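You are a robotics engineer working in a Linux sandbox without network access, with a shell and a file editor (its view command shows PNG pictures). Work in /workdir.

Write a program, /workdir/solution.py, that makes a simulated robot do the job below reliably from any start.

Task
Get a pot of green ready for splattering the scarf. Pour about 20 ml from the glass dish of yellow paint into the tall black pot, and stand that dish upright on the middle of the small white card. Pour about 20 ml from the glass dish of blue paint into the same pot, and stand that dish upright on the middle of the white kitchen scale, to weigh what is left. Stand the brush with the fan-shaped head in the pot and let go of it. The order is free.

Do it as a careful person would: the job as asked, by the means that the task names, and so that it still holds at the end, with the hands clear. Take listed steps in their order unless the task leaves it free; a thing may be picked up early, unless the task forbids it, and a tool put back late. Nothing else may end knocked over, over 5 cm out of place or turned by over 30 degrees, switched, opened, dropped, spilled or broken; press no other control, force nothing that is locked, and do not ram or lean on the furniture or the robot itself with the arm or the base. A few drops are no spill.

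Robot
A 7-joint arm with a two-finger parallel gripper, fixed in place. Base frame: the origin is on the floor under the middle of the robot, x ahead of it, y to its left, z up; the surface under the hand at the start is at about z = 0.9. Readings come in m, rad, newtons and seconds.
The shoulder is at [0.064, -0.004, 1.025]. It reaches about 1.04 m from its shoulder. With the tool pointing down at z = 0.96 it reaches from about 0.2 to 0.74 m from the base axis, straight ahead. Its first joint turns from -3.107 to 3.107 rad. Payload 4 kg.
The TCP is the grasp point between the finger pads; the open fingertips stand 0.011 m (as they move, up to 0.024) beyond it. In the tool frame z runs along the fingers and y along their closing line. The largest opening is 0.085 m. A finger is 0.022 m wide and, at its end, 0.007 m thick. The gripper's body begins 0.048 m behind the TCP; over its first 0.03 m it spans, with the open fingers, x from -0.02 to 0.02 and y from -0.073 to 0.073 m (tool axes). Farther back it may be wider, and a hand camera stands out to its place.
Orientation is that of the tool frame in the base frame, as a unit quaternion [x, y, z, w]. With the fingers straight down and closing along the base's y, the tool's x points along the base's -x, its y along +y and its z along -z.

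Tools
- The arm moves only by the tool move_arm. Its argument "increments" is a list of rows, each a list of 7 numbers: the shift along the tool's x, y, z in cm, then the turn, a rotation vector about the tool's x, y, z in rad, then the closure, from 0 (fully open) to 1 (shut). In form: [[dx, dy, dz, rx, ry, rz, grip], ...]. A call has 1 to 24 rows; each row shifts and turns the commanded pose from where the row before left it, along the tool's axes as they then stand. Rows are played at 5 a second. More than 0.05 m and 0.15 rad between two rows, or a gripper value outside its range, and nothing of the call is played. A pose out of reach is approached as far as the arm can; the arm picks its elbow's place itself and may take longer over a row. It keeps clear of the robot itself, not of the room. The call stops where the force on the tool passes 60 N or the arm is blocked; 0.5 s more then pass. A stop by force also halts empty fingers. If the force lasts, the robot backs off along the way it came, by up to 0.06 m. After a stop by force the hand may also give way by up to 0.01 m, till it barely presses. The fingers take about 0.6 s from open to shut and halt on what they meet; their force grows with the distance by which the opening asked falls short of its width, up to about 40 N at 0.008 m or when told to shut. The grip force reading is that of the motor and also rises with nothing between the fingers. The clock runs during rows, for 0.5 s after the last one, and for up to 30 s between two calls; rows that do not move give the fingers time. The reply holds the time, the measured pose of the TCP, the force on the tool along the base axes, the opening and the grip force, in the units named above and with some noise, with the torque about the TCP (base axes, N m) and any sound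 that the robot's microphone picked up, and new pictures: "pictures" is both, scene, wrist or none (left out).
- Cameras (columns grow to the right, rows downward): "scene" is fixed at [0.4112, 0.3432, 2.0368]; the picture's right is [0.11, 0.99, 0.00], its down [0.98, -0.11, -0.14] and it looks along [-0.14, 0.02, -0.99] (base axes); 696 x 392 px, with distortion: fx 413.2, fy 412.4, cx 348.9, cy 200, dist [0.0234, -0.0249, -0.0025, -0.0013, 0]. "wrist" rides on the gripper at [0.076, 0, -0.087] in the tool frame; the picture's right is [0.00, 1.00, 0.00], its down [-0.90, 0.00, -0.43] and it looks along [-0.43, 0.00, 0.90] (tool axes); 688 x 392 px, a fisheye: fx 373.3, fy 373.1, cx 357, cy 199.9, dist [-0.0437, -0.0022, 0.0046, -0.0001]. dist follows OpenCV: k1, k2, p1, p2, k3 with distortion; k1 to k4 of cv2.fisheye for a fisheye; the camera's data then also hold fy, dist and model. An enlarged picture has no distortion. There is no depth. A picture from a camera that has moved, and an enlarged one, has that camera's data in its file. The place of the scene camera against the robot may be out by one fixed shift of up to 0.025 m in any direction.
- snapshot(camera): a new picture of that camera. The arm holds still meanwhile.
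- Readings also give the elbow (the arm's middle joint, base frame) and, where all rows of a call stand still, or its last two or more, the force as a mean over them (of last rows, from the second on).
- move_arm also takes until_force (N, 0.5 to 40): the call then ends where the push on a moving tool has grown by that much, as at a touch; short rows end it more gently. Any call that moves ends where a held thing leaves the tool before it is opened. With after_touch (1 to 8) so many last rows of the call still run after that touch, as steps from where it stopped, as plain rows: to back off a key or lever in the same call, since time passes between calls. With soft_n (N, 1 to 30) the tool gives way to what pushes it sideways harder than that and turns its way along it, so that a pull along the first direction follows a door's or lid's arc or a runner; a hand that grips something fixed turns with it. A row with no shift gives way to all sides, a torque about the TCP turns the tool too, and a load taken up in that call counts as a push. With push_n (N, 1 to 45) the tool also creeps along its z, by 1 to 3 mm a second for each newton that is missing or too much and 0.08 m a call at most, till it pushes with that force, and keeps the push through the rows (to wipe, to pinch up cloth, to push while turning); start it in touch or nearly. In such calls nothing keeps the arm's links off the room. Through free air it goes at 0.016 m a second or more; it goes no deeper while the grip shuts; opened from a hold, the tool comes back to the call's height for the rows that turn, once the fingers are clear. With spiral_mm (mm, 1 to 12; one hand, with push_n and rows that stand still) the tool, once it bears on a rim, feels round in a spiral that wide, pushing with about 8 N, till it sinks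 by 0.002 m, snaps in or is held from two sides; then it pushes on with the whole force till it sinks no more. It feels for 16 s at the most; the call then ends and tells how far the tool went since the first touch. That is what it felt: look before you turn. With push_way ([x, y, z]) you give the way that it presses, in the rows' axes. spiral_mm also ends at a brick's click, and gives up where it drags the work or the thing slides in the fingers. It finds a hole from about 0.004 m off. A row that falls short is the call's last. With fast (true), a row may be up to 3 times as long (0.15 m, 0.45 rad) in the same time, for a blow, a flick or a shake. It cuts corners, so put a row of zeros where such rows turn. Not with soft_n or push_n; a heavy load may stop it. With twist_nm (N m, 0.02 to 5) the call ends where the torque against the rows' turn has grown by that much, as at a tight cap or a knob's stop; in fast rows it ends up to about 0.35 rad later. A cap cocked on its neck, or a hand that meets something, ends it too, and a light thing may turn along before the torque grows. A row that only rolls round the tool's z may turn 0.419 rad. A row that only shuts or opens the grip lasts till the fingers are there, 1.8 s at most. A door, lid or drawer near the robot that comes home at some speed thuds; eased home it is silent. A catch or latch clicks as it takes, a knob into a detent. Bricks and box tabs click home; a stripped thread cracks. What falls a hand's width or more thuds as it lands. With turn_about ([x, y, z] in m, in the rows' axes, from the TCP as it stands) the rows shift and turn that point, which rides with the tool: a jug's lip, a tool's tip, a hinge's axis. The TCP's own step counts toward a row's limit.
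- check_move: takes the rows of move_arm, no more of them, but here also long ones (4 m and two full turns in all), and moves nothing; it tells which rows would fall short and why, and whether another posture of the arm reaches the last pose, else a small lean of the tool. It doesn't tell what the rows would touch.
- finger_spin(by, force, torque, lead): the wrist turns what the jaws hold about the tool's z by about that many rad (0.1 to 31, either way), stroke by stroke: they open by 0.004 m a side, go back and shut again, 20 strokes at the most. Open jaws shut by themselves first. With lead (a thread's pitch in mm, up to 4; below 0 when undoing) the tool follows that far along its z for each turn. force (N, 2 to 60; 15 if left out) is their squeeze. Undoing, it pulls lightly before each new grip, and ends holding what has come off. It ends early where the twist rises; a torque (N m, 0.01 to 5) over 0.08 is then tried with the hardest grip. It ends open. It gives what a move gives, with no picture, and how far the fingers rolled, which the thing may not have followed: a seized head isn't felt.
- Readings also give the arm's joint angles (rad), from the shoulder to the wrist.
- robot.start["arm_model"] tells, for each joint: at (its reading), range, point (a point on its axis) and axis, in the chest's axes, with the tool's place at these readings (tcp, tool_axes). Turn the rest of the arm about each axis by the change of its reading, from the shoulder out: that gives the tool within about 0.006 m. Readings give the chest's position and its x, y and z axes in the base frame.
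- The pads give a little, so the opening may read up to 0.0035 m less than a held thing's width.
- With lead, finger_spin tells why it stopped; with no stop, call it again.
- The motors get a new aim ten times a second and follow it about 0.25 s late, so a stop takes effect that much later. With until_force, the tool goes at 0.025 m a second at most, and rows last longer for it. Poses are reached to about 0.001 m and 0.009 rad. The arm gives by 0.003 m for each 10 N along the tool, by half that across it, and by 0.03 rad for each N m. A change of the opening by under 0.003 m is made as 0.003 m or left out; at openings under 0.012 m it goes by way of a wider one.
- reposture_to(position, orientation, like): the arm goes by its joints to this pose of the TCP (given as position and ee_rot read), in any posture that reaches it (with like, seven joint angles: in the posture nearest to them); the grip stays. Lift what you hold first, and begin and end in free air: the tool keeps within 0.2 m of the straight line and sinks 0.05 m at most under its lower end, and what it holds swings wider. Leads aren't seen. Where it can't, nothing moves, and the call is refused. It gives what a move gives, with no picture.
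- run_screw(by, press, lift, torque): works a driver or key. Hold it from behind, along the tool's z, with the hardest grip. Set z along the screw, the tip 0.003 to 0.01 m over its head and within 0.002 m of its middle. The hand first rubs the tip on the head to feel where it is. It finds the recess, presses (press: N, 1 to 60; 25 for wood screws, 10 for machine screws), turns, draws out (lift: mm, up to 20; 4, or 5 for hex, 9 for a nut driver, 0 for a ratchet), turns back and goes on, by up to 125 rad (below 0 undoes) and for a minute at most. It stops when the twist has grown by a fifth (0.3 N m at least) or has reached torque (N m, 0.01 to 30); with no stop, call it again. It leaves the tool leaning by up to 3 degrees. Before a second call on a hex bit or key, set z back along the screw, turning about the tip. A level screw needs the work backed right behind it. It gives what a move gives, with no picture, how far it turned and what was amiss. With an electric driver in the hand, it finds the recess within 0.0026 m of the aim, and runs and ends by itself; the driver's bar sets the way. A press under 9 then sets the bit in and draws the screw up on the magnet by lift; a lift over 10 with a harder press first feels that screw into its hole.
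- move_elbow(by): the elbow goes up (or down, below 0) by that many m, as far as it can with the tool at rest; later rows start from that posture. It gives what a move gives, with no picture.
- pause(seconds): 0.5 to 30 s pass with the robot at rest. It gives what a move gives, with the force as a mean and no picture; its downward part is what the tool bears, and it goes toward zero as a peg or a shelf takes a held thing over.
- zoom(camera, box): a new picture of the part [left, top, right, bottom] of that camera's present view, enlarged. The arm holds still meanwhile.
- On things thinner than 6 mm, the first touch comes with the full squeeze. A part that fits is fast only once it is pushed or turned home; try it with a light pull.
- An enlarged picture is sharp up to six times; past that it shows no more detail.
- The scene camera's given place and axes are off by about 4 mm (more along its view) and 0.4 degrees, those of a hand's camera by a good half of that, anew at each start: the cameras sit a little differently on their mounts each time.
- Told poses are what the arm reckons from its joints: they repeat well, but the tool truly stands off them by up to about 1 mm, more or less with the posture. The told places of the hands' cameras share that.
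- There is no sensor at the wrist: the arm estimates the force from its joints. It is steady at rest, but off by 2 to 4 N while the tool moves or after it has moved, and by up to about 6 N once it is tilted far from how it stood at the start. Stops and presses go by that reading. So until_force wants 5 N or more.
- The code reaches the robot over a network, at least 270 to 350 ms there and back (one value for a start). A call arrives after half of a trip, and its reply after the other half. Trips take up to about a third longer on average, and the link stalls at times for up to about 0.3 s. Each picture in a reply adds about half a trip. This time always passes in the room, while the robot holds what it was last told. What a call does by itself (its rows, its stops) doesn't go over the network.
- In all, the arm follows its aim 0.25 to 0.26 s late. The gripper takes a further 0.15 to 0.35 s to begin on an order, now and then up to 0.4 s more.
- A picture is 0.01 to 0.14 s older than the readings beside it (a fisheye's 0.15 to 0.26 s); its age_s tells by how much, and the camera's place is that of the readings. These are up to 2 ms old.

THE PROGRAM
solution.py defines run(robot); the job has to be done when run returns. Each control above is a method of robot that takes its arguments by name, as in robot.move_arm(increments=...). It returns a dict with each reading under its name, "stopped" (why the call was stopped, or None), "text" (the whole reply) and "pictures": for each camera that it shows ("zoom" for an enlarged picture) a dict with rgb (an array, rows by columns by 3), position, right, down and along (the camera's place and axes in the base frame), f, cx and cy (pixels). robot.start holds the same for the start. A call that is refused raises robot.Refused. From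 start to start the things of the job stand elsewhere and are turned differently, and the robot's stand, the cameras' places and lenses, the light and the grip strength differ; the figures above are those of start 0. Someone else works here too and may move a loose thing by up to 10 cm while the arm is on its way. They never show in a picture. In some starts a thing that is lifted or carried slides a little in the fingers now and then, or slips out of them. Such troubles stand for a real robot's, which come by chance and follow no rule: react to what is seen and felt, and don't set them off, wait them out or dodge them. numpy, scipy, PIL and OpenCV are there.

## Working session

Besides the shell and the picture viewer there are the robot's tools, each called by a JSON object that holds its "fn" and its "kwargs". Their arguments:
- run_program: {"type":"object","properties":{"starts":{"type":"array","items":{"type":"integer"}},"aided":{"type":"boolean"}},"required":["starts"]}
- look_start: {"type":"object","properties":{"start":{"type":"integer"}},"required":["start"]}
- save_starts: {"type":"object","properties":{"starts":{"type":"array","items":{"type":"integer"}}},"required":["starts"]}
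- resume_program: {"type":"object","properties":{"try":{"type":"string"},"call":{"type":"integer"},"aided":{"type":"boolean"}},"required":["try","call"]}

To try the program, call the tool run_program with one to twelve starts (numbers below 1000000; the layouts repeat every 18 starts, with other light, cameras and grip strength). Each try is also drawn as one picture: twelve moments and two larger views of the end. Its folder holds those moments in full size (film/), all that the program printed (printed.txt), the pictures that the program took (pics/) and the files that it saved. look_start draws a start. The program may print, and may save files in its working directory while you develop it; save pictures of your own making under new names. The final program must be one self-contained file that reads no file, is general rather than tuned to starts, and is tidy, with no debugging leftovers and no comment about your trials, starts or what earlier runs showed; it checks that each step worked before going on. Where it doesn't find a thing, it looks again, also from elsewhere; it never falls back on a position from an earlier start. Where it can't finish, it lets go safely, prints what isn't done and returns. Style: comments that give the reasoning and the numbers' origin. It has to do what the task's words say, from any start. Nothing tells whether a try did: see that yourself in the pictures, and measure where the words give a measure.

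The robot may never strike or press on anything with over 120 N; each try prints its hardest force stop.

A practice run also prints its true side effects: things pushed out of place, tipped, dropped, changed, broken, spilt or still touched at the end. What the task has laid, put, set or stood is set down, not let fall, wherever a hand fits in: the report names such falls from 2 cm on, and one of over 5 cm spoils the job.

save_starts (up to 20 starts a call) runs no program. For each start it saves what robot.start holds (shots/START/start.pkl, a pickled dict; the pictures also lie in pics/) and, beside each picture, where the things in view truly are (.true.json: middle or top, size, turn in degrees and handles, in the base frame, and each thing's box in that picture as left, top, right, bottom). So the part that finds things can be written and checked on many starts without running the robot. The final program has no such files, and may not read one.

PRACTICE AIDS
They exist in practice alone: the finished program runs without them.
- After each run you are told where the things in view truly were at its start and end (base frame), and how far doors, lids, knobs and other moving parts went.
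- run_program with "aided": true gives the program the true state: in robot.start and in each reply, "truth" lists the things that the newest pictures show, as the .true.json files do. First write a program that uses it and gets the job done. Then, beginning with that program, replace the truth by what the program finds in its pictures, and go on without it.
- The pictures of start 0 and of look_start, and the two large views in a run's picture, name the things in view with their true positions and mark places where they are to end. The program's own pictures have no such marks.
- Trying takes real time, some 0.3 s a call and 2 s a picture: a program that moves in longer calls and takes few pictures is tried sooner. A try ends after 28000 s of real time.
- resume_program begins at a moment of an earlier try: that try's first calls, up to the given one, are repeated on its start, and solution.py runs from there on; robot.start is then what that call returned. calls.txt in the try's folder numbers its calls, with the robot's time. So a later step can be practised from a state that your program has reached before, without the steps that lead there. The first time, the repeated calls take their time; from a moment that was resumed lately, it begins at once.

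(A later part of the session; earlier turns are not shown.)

```bash
cd /workdir; md5sum solution.py; wc -l solution.py; ls; ls dev
```

```text
72be7b750f88c53083025f69f3af3c08  solution.py
1169 solution.py
dev
m.png
m2.png
m_scene0.png
m_scene1.png
m_scene2.png
m_wrist0.png
m_wrist1.png
m_wrist2.png
pics
runs
shots
solution.py
start0
a_head.py
an.py
b_see.py
build.sh
c_gauge.py
d_arm.py
e1.py
e2.py
e3.py
e4.py
e_job.py
final_v1.py
j.py
k1.py
lib0.py
mont.py
p1.py
p2.py
p3.py
q1.py
q2.py
q3.pkl
q3.py
q3.txt
q4.py
q5.py
q6.py
q7.py
q8.py
q9.pkl
q9.py
sc.py
t1.py
t10.py
t11.py
t12.py
t13.py
t14.py
t15.py
t2.py
t3.py
t4.py
t5.py
t6.py
t7.py
t8.py
t9.py
z_c.py
z_rec.py
z_score.py
z_swap.py
z_x1.py
z_x2.py
z_x3.py
z_x4.py
z_x5.py
z_x6.py
z_x7.py
```

```bash
cd /workdir; cat dev/a_head.py dev/c_gauge.py
```

```text
"""Mix a pot of green: 20 ml of yellow, 20 ml of blue, then the fan brush.

Things are found in top-down views made from the cameras' pictures, and found
again just before they are used, as they may have been moved.  A dish is dosed
by its tilt: the paint's level tells how much it holds, and a dish held at a
given tilt runs down to a known rest.  The level is read again afterwards.

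Lengths are in m and angles in rad, in the base frame, unless said otherwise.
The hand's attitude is given by `yaw`, the compass direction of its camera side
(tool x), and `lean`, by how much the fingers point towards that side.
"""
from functools import partial

import cv2
import numpy as np
from scipy import ndimage
from scipy.optimize import least_squares
from scipy.spatial.transform import Rotation

UP = np.array([0.0, 0.0, 1.0])

# The things' sizes and looks, as measured in the cameras' pictures.
TABLE_Z = 0.900
PAPER_TINT = np.array([0.18, 0.23])           # of the table's brown cover, in neutral light
DISH_RADIUS, DISH_HEIGHT = 0.0345, 0.036
RING_RADIUS = 0.0328          # the dark line that shows on the glass rim
BORE_RADIUS, BORE_DEPTH = 0.0301, 0.0296      # the dish's inside
POT_RADIUS, POT_TOP, POT_FLOOR = 0.040, TABLE_Z + 0.125, TABLE_Z + 0.008
CARD_SIZE, CARD_TOP = (0.127, 0.089), TABLE_Z + 0.001
SCALE_SIZE, SCALE_TOP = (0.220, 0.170), TABLE_Z + 0.018
PAN_SHIFT = 0.018             # the display takes one end, so the pan lies off centre
BRUSH_LENGTH, BRUSH_Z = 0.189, TABLE_Z + 0.004

# The arm, from the task's text and its model.
SHOULDER = np.array([0.064, 0.0, 1.025])
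HAND_LENGTH = 0.310           # from the wrist's bend to the TCP


class Trouble(Exception):
    """A step did not work out; it may when it is begun anew."""


class Lost(Trouble):
    """A thing was not found, even by a search."""


def heading(yaw):
    return np.array([np.cos(yaw), np.sin(yaw), 0.0])


def outward(point):
    """The compass direction from the shoulder to a point."""
    return np.arctan2(point[1] - SHOULDER[1], point[0] - SHOULDER[0])


def wrap(angle):
    return (angle + np.pi) % (2 * np.pi) - np.pi


def at_height(point, z):
    return np.array([point[0], point[1], z])


def apart(a, b):
    """The distance of two points as seen from above."""
    return float(np.hypot(a[0] - b[0], a[1] - b[1]))


def ramp(value, zero, one):
    """A soft threshold: 0 at `zero`, 1 at `one`."""
    return np.clip((value - zero) / (one - zero), 0.0, 1.0)


def tool_axes(yaw, lean):
    """The tool's x, y and z axes as the columns of a matrix."""
    ahead = heading(yaw)
    x = ahead * np.cos(lean) + UP * np.sin(lean)
    z = ahead * np.sin(lean) - UP * np.cos(lean)
    return np.column_stack([x, np.cross(z, x), z])


# ---------------------------------------------------------- gauging a dish

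class Rim:
    """A dish's rim: its middle, and its pitch (above 0: the side towards `yaw` hangs low)."""

    def __init__(self, centre, yaw, pitch=0.0):
        self.centre, self.yaw, self.pitch = np.asarray(centre, float), yaw, pitch
        self.left = heading(yaw + np.pi / 2)
        self.ahead = heading(yaw) * np.cos(pitch) - UP * np.sin(pitch)
        self.axis = np.cross(self.ahead, self.left)

    def spokes(self, angles):
        return np.outer(np.cos(angles), self.ahead) + np.outer(np.sin(angles), self.left)


def fit_rim(picture, guess, free_pitch=False):
    """Fit the dark ring on the rim; its known radius gives the distance too.

    Returns how many of 120 spokes bear the fit out, and the rim.
    """
    angles = np.linspace(0, 2 * np.pi, 120, endpoint=False)
    step = 0.0001

    def ring_response(rim, radii):
        points = rim.centre + rim.spokes(angles)[:, None] * radii[None, :, None]
        rgb, inside = picture.colours(points)
        light = ndimage.gaussian_filter1d(np.log(rgb.max(-1) + 15), 3, axis=1)
        flanks = np.minimum(np.roll(light, 13, 1), np.roll(light, -13, 1))   # ring: 1.6 mm wide
        return points, np.clip(flanks - light, 0, 0.6) * inside

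    # First the circle, shifted and scaled, that gathers the most of the ring.
    rim = guess
    for grain in (0.0009, 0.0003):
        radii = RING_RADIUS + np.arange(-25 * grain, 25 * grain, step)
        _, response = ring_response(rim, radii)
        response = ndimage.gaussian_filter1d(response, 0.6 * grain / step, axis=1)
        grid = np.arange(-10, 11) * grain
        shifts = np.stack(np.meshgrid(grid, grid, grid / 2), axis=-1).reshape(-1, 3)
        circles = RING_RADIUS + shifts @ [np.cos(angles), np.sin(angles), np.ones_like(angles)]
        cells = np.clip(np.rint((circles - radii[0]) / step).astype(int), 0, len(radii) - 1)
        dx, dy, dr = shifts[response[np.arange(len(angles)), cells].sum(1).argmax()]
        apparent = rim.centre + dx * rim.ahead + dy * rim.left
        rim = Rim(picture.eye + (apparent - picture.eye) * RING_RADIUS / (RING_RADIUS + dr),
                  rim.yaw, rim.pitch)
    # Then the pose that puts the ring's point on each spoke at the ring's radius.
    for _ in range(3):
        points, response = ring_response(rim, RING_RADIUS + np.arange(-28, 29) * step)
        weights = response[:, 13:-13] ** 2
        clear = weights.max(1) > 0.2 ** 2
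        if clear.sum() < 30:
            return 0, guess
        found = np.einsum("ij,ijk->ik", weights[clear], points[clear, 13:-13])
        rays = found / weights[clear].sum(1, keepdims=True) - picture.eye

        def posed(x):
            return Rim(x[:3], guess.yaw, x[3] if free_pitch else guess.pitch)

        def misses(x):
            pose = posed(x)
            depth = (pose.centre - picture.eye) @ pose.axis / (rays @ pose.axis)
            hits = picture.eye + rays * depth[:, None]
            return np.linalg.norm(hits - pose.centre, axis=1) - RING_RADIUS

        fit = least_squares(misses, [*rim.centre, rim.pitch], loss="cauchy", f_scale=0.00015,
                            x_scale=[1, 1, 1, 30])
        rim = posed(fit.x)
    return int(np.sum(np.abs(fit.fun) < 0.0004)), rim


def paint_depth(picture, rim, colour):
    """How far the paint lies below the middle of the rim, read off the far wall.

    Paint that has wetted the wall stays there as a streaky film with half the
    colour at most, so the level is where the colour comes to its full strength.
    """
    wall = rim.centre + BORE_RADIUS * rim.spokes(np.radians(np.arange(120, 241, 1.0)))
    depths = np.arange(0.004, 0.034, 0.0001)
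    down = (wall[:, 2, None] - rim.centre[2] + depths) / rim.axis[2]
    rgb, inside = picture.colours(wall[:, None] - down[..., None] * rim.axis)
    paint = np.percentile(paint_index(rgb, colour) * inside, 35, axis=0)
    if paint.max() < 0.75:
        return None           # too little is left to cover the floor
    # The yellow's edge shows 0.8 mm higher than the blue's at the same weight of paint.
    return float(depths[np.argmax(paint > 0.68 * paint.max())]) + 0.0008 * (colour == "yellow")


def tilt_for(depth):
    """The tilt at which a dish runs down so far that, upright again, its paint lies at `depth`.

    What stays is the wedge under a level plane.  The paint is thick, so its flow
    stops with that plane still 2.2 mm over the lip (calibrated by weight).
    """
    tilts = np.radians(np.arange(5.0, 76.0))
    from_lip = np.linspace(0, 2 * BORE_RADIUS, 121)
    widths = np.sqrt(np.abs(from_lip * (2 * BORE_RADIUS - from_lip)))
    heights = np.maximum(BORE_DEPTH + 0.0022 - np.outer(np.tan(tilts), from_lip), 0)
    return float(np.interp(depth, BORE_DEPTH - np.average(heights, axis=1, weights=widths), tilts))
```

```bash
cd /workdir; cat dev/e_job.py
```

```text
# ----------------------------------------------------------------- the job

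LEAN = np.radians(20)         # makes the hand's camera look nearly straight down
CARRY_Z = POT_TOP + 0.065     # of the TCP: a held dish passes 3.5 cm over the pot
LOOK_Z = POT_TOP + 0.145      # of the TCP: the whole scale fits into the picture
LIFT_SPEED = 0.06             # m/s: things are taken up gently, as the dishes are full
BRUSH_GRIP = 0.6              # 34 mm open: the tips hardly sink as they shut from there
CAMERA = np.array([0.076, 0.0, -0.087])
DISH_BOX = [220, 112, 500, 392]     # where a dish between the fingers shows in the picture
RIM_OVER_TCP = 0.006          # held any deeper, a dish makes the fingers curl round it
DOSE = 20e-6 / (np.pi * BORE_RADIUS ** 2)     # 20 ml, as a drop of the level: 7 mm
LOOKOUTS = [at_height(SHOULDER + radius * heading(np.radians(azimuth)), TABLE_Z)
            for radius in (0.55, 0.35, 0.72) for azimuth in (0, 45, 90, -45)]

# What the dishes are stood on: its size, and how far its middle lies from its outline's.
MARKS = {"card": (CARD_SIZE, 0.0), "scale": (SCALE_SIZE, PAN_SHIFT)}

# Seen from above, as rounded boxes: half length, half width, radius, and the top's height.
OUTLINES = {"pot": (0, 0, POT_RADIUS, POT_TOP),
            "yellow": (0, 0, DISH_RADIUS, SCALE_TOP + DISH_HEIGHT),
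            "blue": (0, 0, DISH_RADIUS, SCALE_TOP + DISH_HEIGHT),
            "scale": (SCALE_SIZE[0] / 2, SCALE_SIZE[1] / 2, 0, SCALE_TOP)}


def hand_balls(opening):
    """Balls that cover the hand: their x, y and z in the tool frame, and their radii."""
    half = opening / 2
    finger = [(0, half + 0.004, 0.008, 0.012), (0, half + 0.012, -0.018, 0.016),
              (0, 0.4 * half + 0.036, -0.052, 0.024)]
    body = [(0, 0, -0.100, 0.046), (0, 0, -0.150, 0.046), (-0.030, 0, -0.116, 0.036)]
    camera = [(0.085, 0, -0.100, 0.032), (0.050, 0, -0.110, 0.025)]
    return np.array(finger + [(x, -y, z, r) for x, y, z, r in finger] + body + camera)


def gap_beside(name, place, points):
    """How far points lie outside a thing's outline, seen from above."""
    half_length, half_width, radius, _ = OUTLINES[name]
    along, across = np.abs(place.offsets(points))
    return np.maximum(np.hypot(np.maximum(along - half_length, 0),
                               np.maximum(across - half_width, 0)) - radius, 0)


def look_pose(aim, turn=0.0):
    """The camera sees `aim` 11 degrees ahead: midway between the fingers and the picture's top."""
    yaw = outward(aim) + turn
    eye = tool_axes(yaw, LEAN) @ CAMERA
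    tcp = aim - eye - (LOOK_Z + eye[2] - aim[2]) * np.tan(np.radians(11)) * heading(yaw)
    radius = np.clip(apart(tcp, SHOULDER), 0.22, 0.65)      # the reach at this height
    return Pose(at_height(SHOULDER + radius * heading(outward(tcp)), LOOK_Z), yaw, LEAN)


class Job:
    """The steps of the task.  Each can be begun anew from wherever a trouble left it."""

    def __init__(self, robot):
        self.arm = Arm(robot)
        self.places = {}          # where each thing was last seen
        self.full = {}            # a dish's paint depth before any was poured
        self.tilts = {}           # how far a dish has been tilted over the pot
        self.dosed, self.doubted = set(), set()
        self.taken_from = None    # the pose in which the present load was gripped
        self.rim = None           # a held dish's rim in the tool frame,
        self.level_lean = LEAN    # the lean at which it is level,
        self.eye_error = 0.0      # and by how much the camera sees it too high
        self.head = None          # a held brush's head in the tool frame

    # Finding things

    def note(self, picture, names):
        """Things seen in passing.  Only a clear sight replaces an earlier one: the robot's
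        dark stand, or a thing cut by the picture's edge, can score up to about 0.65.
        """
        for name in names:
            place = FINDERS[name](picture)
            if place and (name not in self.places or place.score > 0.7):
                self.places[name] = place

    def may_be_near(self, name, point):
        """A thing that was never seen clearly may be anywhere."""
        place = self.places.get(name)
        return place is None or place.score < 0.8 or apart(place.point, point) < 0.3

    def survey(self):
        for camera in ("scene", "wrist"):
            self.note(self.arm.develop(camera, self.arm.robot.start["pictures"][camera]),
                      [name for name in FINDERS if name not in self.places])
        first = self.places.get("yellow")
        self.arm.unwind(look_pose(first.point if first else LOOKOUTS[0]))

    def hints(self, name):
        """Where a thing was last seen, where the scene camera has it, and then a search."""
        yield self.places.pop(name, None)
        yield FINDERS[name](self.arm.picture("scene"))
        for lookout in LOOKOUTS:
            yield (FINDERS[name](self.arm.go_and_look(look_pose(lookout)))
                   or FINDERS[name](self.arm.picture("scene")))

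    def locate(self, name):
        """A thing's place, once the hand's camera has found it right where it was aimed."""
        for count, place in enumerate(self.hints(name)):
            for _ in range(3):
                if place is None:
                    break
                aim = place.point
                picture = self.arm.go_and_look(look_pose(aim, turn=(0.0, 0.5, -0.5)[count % 3]))
                place = FINDERS[name](picture)
                if place and apart(place.point, aim) < 0.04:
                    self.note(picture, [other for other in OUTLINES
                                        if other != name and self.may_be_near(other, aim)])
                    self.places[name] = place
                    return place
        raise Lost(f"{name} is not to be found")

    def confirm(self, name, **known):
        """A last look from where the hand is, in case the thing was moved while it came."""
        before, place = self.places[name], FINDERS[name](self.arm.picture("wrist"), **known)
        if place is None:
            raise Trouble(f"{name} is no longer where it was")
        self.places[name] = place
        if apart(place.point, before.point) > 0.015 or abs(wrap(place.yaw - before.yaw)) > 0.15:
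            raise Trouble(f"{name} has been moved")
        return place

    def doubt(self, name):
        """A close view shows only part of a thing, so it sends the hand back just once."""
        if name not in self.doubted:
            self.doubted.add(name)
            raise Trouble(f"{name} seems to have been moved")

    def floor_under(self, point):
        scale = self.places.get("scale")
        return SCALE_TOP if scale and gap_beside("scale", scale, point) == 0 else TABLE_Z

    # Choosing a pose

    def clearance(self, pose, opening):
        balls = hand_balls(opening)
        centres = pose.where(balls[:, :3])
        gaps = [np.hypot(gap_beside(name, place, centres),
                         np.maximum(centres[:, 2] - OUTLINES[name][3], 0)) - balls[:, 3]
                for name, place in self.places.items()
                if name in OUTLINES and gap_beside(name, place, pose.point) > 0]
        return np.min(gaps, initial=1.0)

    def roomiest(self, poses, opening, way_there):
        """The pose that is in reach and leaves the hand most room; 2.5 cm is room enough.

        `poses` come in the order of liking, and `way_there` gives the way to one.
        """
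        rooms = np.array([self.clearance(pose, opening) for pose in poses])
        liking = np.minimum(rooms, 0.025) - np.linspace(0, 0.008, len(poses))
        for i in np.argsort(-liking):
            if rooms[i] > -0.003 and self.arm.can_follow(way_there(poses[i])):
                return poses[i]
        raise Trouble("there is no room for the hand")

    def dish_pose(self, point, lean, pivot=(0.0, 0.0, 0.0)):
        """A dish is round, so the hand may come with any yaw."""
        turns = np.radians(sorted(range(-150, 151, 10), key=abs))
        poses = [Pose(point, outward(point) + turn, lean, pivot=pivot) for turn in turns]
        return self.roomiest(poses, 0.085, lambda pose: [self.over(pose), pose])

    @staticmethod
    def over(pose):
        return pose.moved((CARRY_Z - pose.tcp[2]) * UP)

    # The dishes

    def gauge(self, colour):
        """Read how the dish sits between the fingers, and return its paint's depth."""
        pose, held = self.arm.pose, bool(self.arm.load)
        # A held dish may have slid down, by as much as the pads are long.
        guesses = [Rim(pose.where(self.rim) + (self.eye_error - slide) * UP, pose.yaw,
                       self.level_lean - pose.lean) for slide in ((0.0, 0.015) if held else (0.0,))]
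        for _ in range(2):
            picture = self.arm.picture("wrist", DISH_BOX)
            support, rim = max((fit_rim(picture, guess, free_pitch=held) for guess in guesses),
                               key=lambda fit: fit[0])
            if support >= 30:
                self.rim = (rim.centre - self.eye_error * UP - pose.tcp) @ pose.axes * [1, 0, 1]
                # The pitch is read to a degree or so: small changes are mostly noise.
                change = pose.lean + rim.pitch - self.level_lean
                self.level_lean += change * np.clip(abs(change) / np.radians(3), 0.2, 1.0)
                return paint_depth(picture, rim, colour)
        raise Trouble(f"the {colour} dish does not show between the fingers")

    def foot(self):
        """The middle of a held dish's underside, in the tool frame."""
        return self.rim - DISH_HEIGHT * UP @ tool_axes(0.0, self.level_lean)

    def pick_dish(self, colour):
        dish = self.locate(colour)
        floor = self.floor_under(dish.point)
        rim_z = floor + DISH_HEIGHT
        grasp = self.dish_pose(at_height(dish.point, rim_z - RIM_OVER_TCP), LEAN)
        hover = rim_z + 0.027         # the tips are 1 cm over the rim
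        self.arm.move(self.over(grasp))
        self.arm.move(grasp.at(hover), speed=0.15)
        dish = self.confirm(colour, floor=floor)
        grasp = Pose(at_height(dish.point, grasp.point[2]), grasp.yaw, LEAN)
        self.arm.move(grasp.at(hover))
        if self.arm.feel(grasp, speed=0.025):
            raise Trouble("the fingers met something on their way down")
        # The dish stands at a known height, which tells the camera's error on its mount.
        self.rim = RIM_OVER_TCP * UP @ grasp.axes
        self.level_lean, self.eye_error = self.arm.pose.lean, 0.0
        depth = self.gauge(colour)
        self.eye_error = self.arm.pose.where(self.rim)[2] - rim_z
        self.rim -= self.eye_error * UP @ grasp.axes * [1, 0, 1]
        if colour not in self.tilts:
            if depth is None:
                raise Trouble(f"the level of the {colour} paint cannot be read")
            # Paint that has been shaken reads too high, so the lowest level counts.
            self.full[colour] = max(depth, self.full.get(colour, 0.0))
        self.taken_from = grasp.at(floor)
        self.arm.grasp("dish")
        self.arm.move(self.over(grasp), speed=LIFT_SPEED)
        del self.places[colour]

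    def check_grip(self, colour):
        """A dish that hangs by its rim, or askew, is stood down to be gripped afresh."""
        self.gauge(colour)
        rim_height = (tool_axes(0.0, self.level_lean) @ self.rim)[2]
        if rim_height < RIM_OVER_TCP - 0.012 or abs(self.level_lean - LEAN) > np.radians(12):
            self.put_back()
            self.places[colour] = Place(self.taken_from.point)
            raise Trouble(f"the {colour} dish had slid in the fingers")

    def pouring(self, pot, yaw, swing, tilt):
        """The dish tilted towards `yaw + swing`, about its lip on that side.

        The lip is 6 mm past the pot's middle, so paint that creeps down the glass
        before it drops falls inside too, and high enough for the level dish's foot.
        """
        level, way = tool_axes(yaw, self.level_lean), yaw + swing
        axes = Rotation.from_rotvec(tilt * heading(way + np.pi / 2)).as_matrix() @ level
        return Pose.of(at_height(pot.point, POT_TOP + DISH_HEIGHT + 0.014) + 0.006 * heading(way),
                       axes, yaw, pivot=self.rim + DISH_RADIUS * heading(way) @ level)

    def pour(self, colour):
        self.check_grip(colour)
        pot = self.locate("pot")
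        rest = self.full[colour] + DOSE
        tilt = self.tilts.get(colour) or tilt_for(rest)
        # Tilting sideways keeps the wrist in reach.  For a far pot the hand points more
        # outwards, and the lip is chosen to one side, still well clear of the finger.
        for turn, swing in np.radians([(90, 0), (-90, 0), (65, 25), (-65, -25),
                                       (120, 0), (-120, 0)]):
            yaw = outward(pot.point) + turn
            if self.arm.can_follow([self.pouring(pot, yaw, swing, t) for t in (0.0, tilt + 0.15)]):
                break
        else:
            raise Trouble("the pot is out of reach for pouring")
        self.arm.move(self.pouring(pot, yaw, swing, 0.0))
        self.check_grip(colour)
        for _ in range(3):
            pot = self.confirm("pot", least=0.46)     # the dish hides half of it
            level_before = self.level_lean
            self.arm.move(self.pouring(pot, yaw, swing, 0.0))
            self.tilts[colour] = tilt
            self.arm.move(self.pouring(pot, yaw, swing, tilt), spin=0.22)
            self.arm.wait(5.0)        # the stream has thinned to drips by then
            self.arm.move(self.pouring(pot, yaw, swing, 0.0), spin=0.26)
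            self.arm.wait(3.0)        # for the last drips, and for the level to settle
            depth = self.gauge(colour)
            if level_before - self.level_lean > np.radians(3):
                continue              # the dish turned back in the grip, so it tilted too little
            # Stirred paint reads up to 5 ml too full, while the tilt doses to about 2 ml.
            # So only a gross shortfall is made up for, and by halves.
            if depth is None or depth > rest - 0.4 * DOSE:
                break
            tilt += (tilt_for(rest) - tilt_for(depth)) / 2
        self.dosed.add(colour)

    def set_down(self, pose, mark=None):
        """Lower the load from 3 cm above `pose` until it bears on something, and let go."""
        self.arm.move(self.over(pose))
        self.arm.move(pose.moved(0.03 * UP), speed=0.15)
        if mark and not outline_in_place(self.arm.picture("wrist"), self.places[mark],
                                         MARKS[mark][0]):
            self.doubt(mark)
        if not self.arm.feel(pose.moved(-0.015 * UP)):
            raise Trouble("there is nothing to set it down on")
        self.arm.fingers(0.0 if self.arm.load == "dish" else BRUSH_GRIP)

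    def middle_of(self, mark):
        place = self.locate(mark)
        return place.point + MARKS[mark][1] * heading(place.yaw)

    def stand_dish(self, colour, mark):
        middle = self.middle_of(mark)
        self.gauge(colour)
        stand = self.dish_pose(middle, self.level_lean, self.foot())
        self.set_down(stand, mark)
        self.places[colour] = Place(middle)
        self.level_lean = self.arm.pose.lean
        depth = self.gauge(colour)
        self.arm.move(self.over(stand))
        return depth

    def use_dish(self, colour, mark):
        if not self.arm.load:
            self.pick_dish(colour)
        if colour not in self.dosed:
            self.pour(colour)
        depth = self.stand_dish(colour, mark)
        middle = self.middle_of(mark)
        dish = find_dish(self.arm.picture("wrist"), colour, middle[2])
        if dish is None or apart(dish.point, middle) > 0.012:
            raise Trouble(f"the {colour} dish is not on the middle of the {mark}")
        amount = f"about {20 * (depth - self.full[colour]) / DOSE:.0f} ml" if depth else "most"
        print(f"By its level, {amount} of the {colour} is poured; the dish stands "
              f"{1000 * apart(dish.point, middle):.0f} mm from the middle of the {mark}.")

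    # The brush

    def pick_brush(self):
        """Grip the handle near its tail, with the head on the camera's side.

        Then the fingers stay outside the pot, and leaning back turns the head down.
        """
        def grasp(brush, yaw, lean, from_tail):
            spot = brush.point + (from_tail - BRUSH_LENGTH / 2) * heading(brush.yaw)
            return Pose(at_height(spot, TABLE_Z), yaw + wrap(brush.yaw - yaw), lean,
                        pivot=(0.0, 0.0, 0.023))      # the tips of nearly shut fingers

        def lookout(pose):
            return Pose(at_height(brush.point, CARRY_Z + 0.01), pose.yaw, np.radians(12))

        brush = self.locate("brush")
        turn = wrap(brush.yaw - outward(brush.point))
        turns = [turn] if abs(turn) < 2.6 else [turn, turn - np.sign(turn) * 2 * np.pi]
        pose = self.roomiest([grasp(brush, outward(brush.point) + turn, lean, from_tail)
                              for turn in turns for from_tail in (0.035, 0.022, 0.048)
                              for lean in np.radians([12, 0, -12])],
                             0.034, lambda pose: [lookout(pose), self.over(pose), pose])
        from_tail = BRUSH_LENGTH / 2 - apart(pose.point, brush.point)
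        self.arm.move(lookout(pose))
        brush = self.confirm("brush")
        pose = grasp(brush, pose.yaw, pose.lean, from_tail)
        self.arm.grip = BRUSH_GRIP
        self.arm.move(self.over(pose))
        self.arm.move(pose.at(TABLE_Z + 0.018), speed=0.15)
        if not tail_in_place(self.arm.picture("wrist"), brush):
            self.doubt("brush")
        # The handle is only 7 mm thick, so the table is felt for; beyond its edge there is none.
        touched = self.arm.feel(pose.at(TABLE_Z - 0.008))
        self.arm.move(self.arm.pose.moved(0.002 * UP) if touched else pose.at(TABLE_Z + 0.003))
        self.taken_from = self.arm.pose
        head = brush.point + BRUSH_LENGTH / 2 * heading(brush.yaw)
        self.head = (head - self.arm.pose.tcp) @ self.arm.pose.axes * [1, 0, 1]
        self.arm.grasp("brush")
        self.arm.move(self.over(pose), speed=LIFT_SPEED)

    def way_into_pot(self, pot, turn, radius):
        """Turn the brush head down, nearer the robot if need be, and bring it into the pot.

        It ends 12 degrees off upright with its head off the middle, which is
        near to how it will lean on the rim, so that it hardly moves when let go.
        """
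        yaw, flat = outward(pot.point) + turn, self.taken_from.lean
        turning = SHOULDER + min(radius, apart(pot.point, SHOULDER)) * heading(outward(pot.point))
        heads = [at_height(turning, POT_TOP + 0.035)] + [
            at_height(pot.point, z) + ahead * heading(yaw) for z, ahead in (
                (POT_TOP + 0.025, -0.008), (POT_FLOOR + 0.05, 0.009), (POT_FLOOR - 0.015, 0.021))]
        return [Pose(heads[0], yaw, flat, pivot=self.head)] + [
            Pose(head, yaw, flat - np.radians(78), pivot=self.head) for head in heads]

    def stand_brush(self):
        if not self.arm.load:
            self.pick_brush()
        pot = self.locate("pot")
        ways = (self.way_into_pot(pot, turn, radius) for radius in (0.46, 0.38)
                for turn in np.radians([-120, 120, -90, 90, -150, 150]))
        way = next((way for way in ways if self.arm.can_follow(way)), None)
        if way is None:
            raise Trouble("the pot is out of reach for the brush")
        flat, upright, above, inside, bottom = way
        for pose in (flat, upright, above):
            self.arm.move(pose)
        self.arm.move(inside, speed=0.08)
        self.arm.feel(bottom, speed=0.02)
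        if self.arm.pose.where(self.head)[2] > POT_FLOOR + 0.03:     # it may slide in the grip
            raise Trouble("the brush does not come down on the pot's floor")
        if not wall_hides_handle(self.arm.picture("wrist"), pot):
            raise Trouble("the brush is not inside the pot")
        self.arm.fingers(0.3)
        self.arm.wait(1.0)
        back = self.arm.pose.moved(-0.08 * self.arm.pose.axes[:, 2])
        self.arm.move(back, speed=0.1)
        self.arm.grip = 0.0
        self.arm.move(back.at(LOOK_Z))
        self.back_off()
        pot = self.locate("pot")
        if not handle_in_mouth(self.arm.picture("wrist"), pot):
            raise Trouble("the brush does not stand in the pot")
        print("The brush stands in the pot.")

    # Getting out of trouble

    def back_off(self):
        """Straight up to free air, with a dish level again; empty fingers open only there."""
        pose, load = self.arm.pose, self.arm.load
        lowest = pose.where(self.head)[2] if load == "brush" else pose.tcp[2] - 0.03
        rise = max(CARRY_Z - 0.03 - lowest, 0.0)
        lean = self.level_lean if load == "dish" else pose.lean
        free = Pose(pose.tcp + rise * UP, pose.yaw, lean)
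        if not self.arm.can_follow([free]):       # then slant towards the middle of the reach
            away = 0.04 * np.sign(0.45 - apart(pose.tcp, SHOULDER)) * heading(outward(pose.tcp))
            self.arm.move(pose.moved(away + 0.04 * UP), speed=LIFT_SPEED)
            free = free.moved(away)
        self.arm.move(free, speed=0.12)
        if not load and self.arm.grip:
            self.arm.fingers(0.0)
        # A hand that lies on its back can be brought upright only near the robot.
        if self.arm.pose.lean < -np.radians(30):
            pose = self.arm.pose
            inward = SHOULDER + min(apart(pose.tcp, SHOULDER), 0.42) * heading(outward(pose.tcp))
            for lean in (pose.lean, 0.0):
                self.arm.move(Pose(at_height(inward, max(pose.tcp[2], LOOK_Z)), pose.yaw, lean))

    def put_back(self):
        """Set the load down where it was taken from."""
        if self.arm.load:
            pose = self.taken_from
            if self.arm.load == "dish":
                pose = Pose(pose.point, pose.yaw, self.level_lean, pivot=self.foot())
            self.arm.move(self.arm.pose.at(max(self.arm.pose.tcp[2], LOOK_Z)))
            self.set_down(pose)
            self.arm.move(self.over(pose))

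    def attempt(self, step, *arguments, tries=8):
        """Do a step, beginning it anew after a trouble; tell whether it got done."""
        for count in range(tries):
            try:
                if count:
                    self.back_off()
                if count == 4:        # a trouble that lasts may come from the grip
                    self.put_back()
                step(*arguments)
                return True
            except Trouble as trouble:
                print(f"Trouble: {trouble}.")
                if isinstance(trouble, Lost):
                    break
        return False


def run(robot):
    job = Job(robot)
    job.survey()
    # The brush comes last, as it would stand in the way of pouring.
    steps = (
        ("pouring the yellow and standing its dish on the card", job.use_dish, "yellow", "card"),
        ("pouring the blue and standing its dish on the scale", job.use_dish, "blue", "scale"),
        ("standing the brush in the pot", job.stand_brush))
    for what, step, *arguments in steps:
        if job.arm.load or not job.attempt(step, *arguments):     # each step needs an empty hand
            print(f"Not done: {what}.")
            job.attempt(job.back_off, tries=2)
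            job.attempt(job.put_back, tries=3)
```

```bash
cd /workdir; cat dev/d_arm.py; cat dev/q6.py; cat dev/q9.py
```

```text
# ------------------------------------------------------------------ moving

class Pose:
    """An attitude of the hand, with the tool point `pivot` put at `point`."""

    def __init__(self, point, yaw, lean, roll=0.0, pivot=(0.0, 0.0, 0.0)):
        self.point, self.pivot = np.asarray(point, float), np.asarray(pivot, float)
        self.yaw, self.lean, self.roll = yaw, lean, roll
        self.axes = Rotation.from_rotvec(roll * heading(yaw)).as_matrix() @ tool_axes(yaw, lean)
        self.tcp = self.point - self.axes @ self.pivot

    @classmethod
    def of(cls, point, axes, near_yaw, pivot=(0.0, 0.0, 0.0)):
        """Yaw is counted on past a half turn, as the last joint cannot go round and round."""
        yaw = near_yaw + wrap(np.arctan2(axes[0, 1], -axes[1, 1]) - near_yaw)
        return cls(point, yaw, np.arctan2(axes[2, 0], -axes[2, 2]), -np.arcsin(axes[2, 1]), pivot)

    def where(self, tool_point):
        return self.tcp + np.asarray(tool_point) @ self.axes.T

    def moved(self, shift):
        return Pose(self.point + shift, self.yaw, self.lean, self.roll, self.pivot)

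    def at(self, z):
        return self.moved((z - self.point[2]) * UP)

    def near(self, other, distance):
        """A turn counts by what it makes at 15 cm, the length of a held brush."""
        askew = Rotation.from_matrix(self.axes.T @ other.axes).magnitude()
        return max(np.linalg.norm(self.tcp - other.tcp), 0.15 * askew) < distance

    def towards(self, goal, shares):
        """Poses on the way to `goal`.  Its pivot swings round the shoulder, clear of the robot."""
        def polar(pose):
            point = pose.where(goal.pivot)
            return np.array([outward(point), apart(point, SHOULDER), point[2],
                             pose.yaw, pose.lean, pose.roll])

        start, change = polar(self), polar(goal) - polar(self)
        return [Pose(at_height(SHOULDER + radius * heading(azimuth), z), *angles, goal.pivot)
                for azimuth, radius, z, *angles in start + np.outer(shares, change)]


class Arm:
    """The robot's controls in terms of poses, with every move and every hold checked."""

    # The opening on a dish and on the brush's handle, with the pads' give.
    OPENINGS = {"dish": (0.058, 0.073), "brush": (0.0025, 0.012)}

    def __init__(self, robot):
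        self.robot, self.grip, self.load = robot, 0.0, None
        start = robot.start
        self.take(start, outward(start["position"]) + start["joint angles"][6])
        self.gains = {camera: white_balance(start["pictures"][camera]["rgb"])
                      for camera in ("scene", "wrist")}
        self.side_error = side_error(Picture(start["pictures"]["wrist"], start, True))

    def take(self, reading, near_yaw):
        self.reading = reading
        axes = Rotation.from_quat(reading["ee_rot"]).as_matrix()
        self.pose = Pose.of(reading["position"], axes, near_yaw)

    def call(self, control, **arguments):
        try:
            return getattr(self.robot, control)(**arguments)
        except self.robot.Refused as refusal:
            raise Trouble(f"{control} was refused: {refusal}") from None

    def fits(self, load):
        least, most = self.OPENINGS[load]
        return least < self.reading["opening"] < most

    def check_hold(self):
        gone = "left the tool" in (self.reading["stopped"] or "")
        if self.load and (gone or not self.fits(self.load)):
            load, self.load = self.load, None
            raise Trouble(f"the {load} has slipped out of the fingers")

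    def rows(self, poses):
        return [[*map(float, (b.tcp - a.tcp) @ a.axes * 100),
                 *map(float, Rotation.from_matrix(a.axes.T @ b.axes).as_rotvec()), self.grip]
                for a, b in zip([self.pose, *poses], poses)]

    def can_follow(self, goals):
        shares = np.linspace(0, 1, min(24 // len(goals), 6) + 1)[1:]
        poses = [pose for a, b in zip([self.pose, *goals], goals) for pose in a.towards(b, shares)]
        return "fall short" not in self.call("check_move", increments=self.rows(poses))["text"]

    def glide(self, goal, speed, spin, **options):
        """Go to `goal`, easing in and out so that paint doesn't slosh; tell why it stopped."""
        start = self.pose
        steps = np.array(self.rows(start.towards(goal, np.arange(1, 17) / 16)))
        seconds = 16 * np.pi / 2 * max(np.linalg.norm(steps[:, :3], axis=1).max() / 100 / speed,
                                       np.linalg.norm(steps[:, 3:6], axis=1).max() / spin)
        rows = max(int(np.ceil(5 * seconds)), 3)
        calls = int(np.ceil(rows / 24))       # the arm rests between calls, so each one is eased
        eased = (1 - np.cos(np.linspace(0, np.pi, int(np.ceil(rows / calls)) + 1)[1:])) / 2
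        for done in range(calls):
            poses = start.towards(goal, (done + eased) / calls)
            reading = self.call("move_arm", increments=self.rows(poses), pictures="none", **options)
            self.take(reading, poses[len(poses) // 2].yaw)
            self.check_hold()
            if self.reading["stopped"] or not self.pose.near(poses[-1], 0.02):
                break
        return self.reading["stopped"]

    def move(self, goal, speed=0.22, spin=0.65):
        """A move through free air.  The top speeds lie just under the limits of a row."""
        for _ in range(3):            # if it falls short, it may get there with the elbow elsewhere
            stopped = self.glide(goal, speed, spin)
            if stopped:
                raise Trouble(stopped)
            if self.pose.near(goal, 0.003):
                return
        raise Trouble("the arm does not get to its pose")

    def feel(self, goal, speed=0.012):
        """Creep towards `goal`; tell whether something was in the way.

        The force reading swings by up to 4 N either way in motion, so 9 N is
        asked for, and a touch counts only if a second push gets no farther.
        """
        for push in range(8):
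            before = self.pose.tcp
            stopped = self.glide(goal, speed, 0.2, until_force=9)
            if stopped and push and np.linalg.norm(self.pose.tcp - before) < 0.002:
                return True
            if not stopped and self.pose.near(goal, 0.004):
                return False
        raise Trouble("the arm does not get to its pose")

    def fingers(self, grip):
        self.grip, self.load = grip, None
        rows = [[0.0] * 6 + [grip]] * 3
        self.take(self.call("move_arm", increments=rows, pictures="none"), self.pose.yaw)

    def grasp(self, load):
        """Shut the fingers; if they hold anything but `load`, open them as they were."""
        before = self.grip
        self.fingers(1.0)
        if not self.fits(load):
            self.fingers(before)
            raise Trouble(f"the fingers missed the {load}")
        self.load = load

    def wait(self, seconds):
        self.take(self.call("pause", seconds=seconds), self.pose.yaw)
        self.check_hold()

    def unwind(self, goal):
        """Go by the joints to the posture with the elbow up and the last joint at mid range."""
        like = [float(outward(goal.tcp)), 0.4, 0.0, 1.2, 0.0, 1.2, 0.0]
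        orientation = Rotation.from_matrix(goal.axes).as_quat()
        try:
            reading = self.robot.reposture_to(position=goal.tcp.tolist(),
                                              orientation=orientation.tolist(), like=like)
        except self.robot.Refused:
            return                    # the present posture has to do
        self.take(reading, goal.yaw)

    def go_and_look(self, goal):
        """With the upper arm upright, joints 1 and 3 wind against each other from move to move,
        till the shoulder is in the hand's way.  That is undone here, high up and with no load.
        """
        self.move(goal)
        if not self.load and abs(self.reading["joint angles"][2]) > 0.5:
            self.unwind(goal)
        return self.picture("wrist")

    def picture(self, camera, box=None):
        reply = (self.call("zoom", camera=camera, box=box) if box
                 else self.call("snapshot", camera=camera))
        return self.develop(camera, reply["pictures"]["zoom" if box else camera])

    def develop(self, camera, data):
        return Picture(data, self.reading, camera == "wrist", self.gains[camera],
                       self.load, self.side_error)
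import sys,glob,json
sys.dont_write_bytecode=True
import numpy as np
from PIL import Image, ImageDraw
sys.path.insert(0,'/workdir')
import solution as S
pan={200:(.126,.578,45),201:(.09,.614,45),202:(.498,.37,0),203:(.126,.508,45),204:(.448,.37,0),205:(.161,.543,45),206:(.126,.578,45),207:(.161,.543,45),208:(.09,.543,45),209:(.126,.578,45),210:(.548,.32,0),211:(.161,.614,45),212:(.161,.614,45),213:(.196,.578,45),214:(.161,.614,45),215:(.126,.578,45),216:(.09,.614,45),217:(.161,.543,45)}
pan={k%18:v for k,v in pan.items()}
ds=sorted(sum((glob.glob('/workdir/runs/'+a+'_start*') for a in sys.argv[1:]),[]))
n=len(ds)
W=Image.new('RGB',(6*230,-(-n//6)*290)); E=Image.new('RGB',(4*400,-(-n//4)*228))
for k,d in enumerate(ds):
    s=int(d.split('start')[-1])
    fs=sorted(glob.glob(d+'/pics/*.png'))
    f=fs[max(i for i,f in enumerate(fs) if 'zoom' in f)+1]
    cam=json.load(open(f[:-4]+'.json'))
    p=S.Picture.__new__(S.Picture); p.data=cam; p.rgb=np.asarray(Image.open(f).convert('RGB'),np.float32); p.eye=np.asarray(cam['position'],float)
    x,y,a=pan[s%18]
    rgb,_=p.colours(S.Place([x,y,0.918],np.radians(a)).strip(np.linspace(0.09,-0.135,290),np.linspace(0.09,-0.09,230)))
    t=Image.fromarray(rgb.clip(0,255).astype('uint8')); ImageDraw.Draw(t).text((14,14),str(s),fill=(255,0,0))
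    W.paste(t,(230*(k%6),290*(k//6)))
    im=Image.open(sorted(glob.glob(d+'/pics/*wrist.png'))[-1]).convert('RGB').resize((400,228),Image.LANCZOS)
    ImageDraw.Draw(im).text((20,4),str(s),fill=(255,0,0)); E.paste(im,(400*(k%4),228*(k//4)))
W.save('/workdir/m.png'); E.save('/workdir/m2.png')
import sys,glob,pickle,numpy as np
sys.dont_write_bytecode=True
from q7 import *
G={200:116,201:115,202:115,203:115,204:115,205:116,206:114,207:116,208:114,209:116,210:113,211:115,212:115,213:114,214:115,215:115,216:116,217:113,
   322:116,333:116,350:116,369:114,375:114,385:116,389:114,395:116,398:110,404:117,429:115,438:114}
runs=[(d,'blue',137-G[int(d[-3:])],0.0024 if '/02' in d else 0.0022) for d in sorted(glob.glob('/workdir/runs/02[12]_*')+glob.glob('/workdir/runs/033_*'))]
runs+=[('/workdir/runs/'+d,'yellow',131-g,h) for d,g,h in (('020_start2',110,.0024),('020_start7',109,.0024),('020_start11',109,.0024),('035_start438',108,.0022),('035_start210',108,.0022),('035_start204',113,.0022),('035_start202',110,.0022))]
def tilt_for(depth,head):
    tilts=np.radians(np.arange(5.,76.)); x=np.linspace(0,2*S.BORE_RADIUS,121); w=np.sqrt(np.abs(x*(2*S.BORE_RADIUS-x)))
    h=np.maximum(S.BORE_DEPTH+head-np.outer(np.tan(tilts),x),0)
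    return float(np.interp(depth,S.BORE_DEPTH-np.average(h,axis=1,weights=w),tilts))
def episode(d,colour):
    se,g,V=views(d); P=[]
    for n,data,r in V:
        if data['rgb'].shape[1]>1.1*data['rgb'].shape[0] or r['position'][2]>1.25: continue
        p=S.Picture(data,r,True,g,None,se); pose=S.Pose.of(r['position'],p.axes,0.0)
        c=p.colours((pose.tcp-0.008*S.UP)[None,None])[0][0,0]
        if (c[2]>c[0])==(colour=='blue'): P.append((p,pose))
    ip=[i for i,(p,pose) in enumerate(P) if abs(pose.tcp[2]-1.069)<0.008][0]
    return P[ip-2:ip+2],P[:ip-2]
if __name__=='__main__':
  out=[]
  for d,colour,grams,head in runs:
    E,before=episode(d,colour)
    if len(E)<4 or E[0][1].tcp[2]>0.95: print(d,'odd'); continue
    L=E[0][1].lean; rimt=S.RIM_OVER_TCP*S.UP@S.tool_axes(0,S.LEAN); row=[]
    for k,(p,pose) in enumerate(E):
        guess=S.Rim(pose.where(rimt),pose.yaw,L-pose.lean)
        s,free=S.fit_rim(p,guess,True)
        s0,fix=S.fit_rim(p,S.Rim(guess.centre,pose.yaw,E[0][1].lean-pose.lean),False)
        rimt=((free if k else fix).centre-pose.tcp)@pose.axes*[1,0,1]
        if k==0: full=S.paint_depth(p,fix,colour)
        elif k<3:
            ch=pose.lean+free.pitch-L; L+=ch*np.clip(abs(ch)/np.radians(3),.2,1)
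        row.append((np.degrees(pose.lean+free.pitch-E[0][1].lean),1000*(S.paint_depth(p,fix,colour) or 0),s,s0,*(1000*((fix.centre-pose.tcp)@pose.axes))[::2],np.degrees(pose.lean-E[0][1].lean)))
    if before:
        p,pose=before[0]; full=max(full,S.paint_depth(p,S.fit_rim(p,S.Rim(pose.where(S.RIM_OVER_TCP*S.UP@S.tool_axes(0,S.LEAN)),pose.yaw,0),False)[1],colour))
    cmd=L-tilt_for(full+S.DOSE,head)
    true_full={'blue':0.0122,'yellow':0.0144}[colour]
    Lt=np.degrees(cmd+tilt_for(true_full+S.DOSE*grams/21.5,0.0022)-E[0][1].lean)
    r=np.array(row); out.append((d,colour,grams,full,Lt,np.degrees(L-E[0][1].lean),r))
    print(d[-8:],colour[0],grams,'full %.1f'%(1000*full),'used %5.1f true %5.1f'%(np.degrees(L-E[0][1].lean),Lt),'| ring',r[:,0].round(1),'| depth',r[:3,1].round(1),'| sup',r[:,2].astype(int),'| d',(r[2,4:6]-r[1,4:6]).round(1),(r[3,4:6]-r[2,4:6]).round(1))
  pickle.dump(out,open('q9.pkl','wb'))
```

```bash
cd /workdir; python3 dev/q6.py 033; ls runs | tail -30
```

```text
021_start208
022_start209
022_start210
022_start211
022_start212
022_start213
022_start214
022_start215
022_start216
022_start217
032_start2
032_start6
033_start322
033_start333
033_start350
033_start369
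033_start375
033_start385
033_start389
033_start395
033_start398
033_start404
033_start429
033_start438
034_start398
034_start438
035_start202
035_start204
035_start210
035_start438
```

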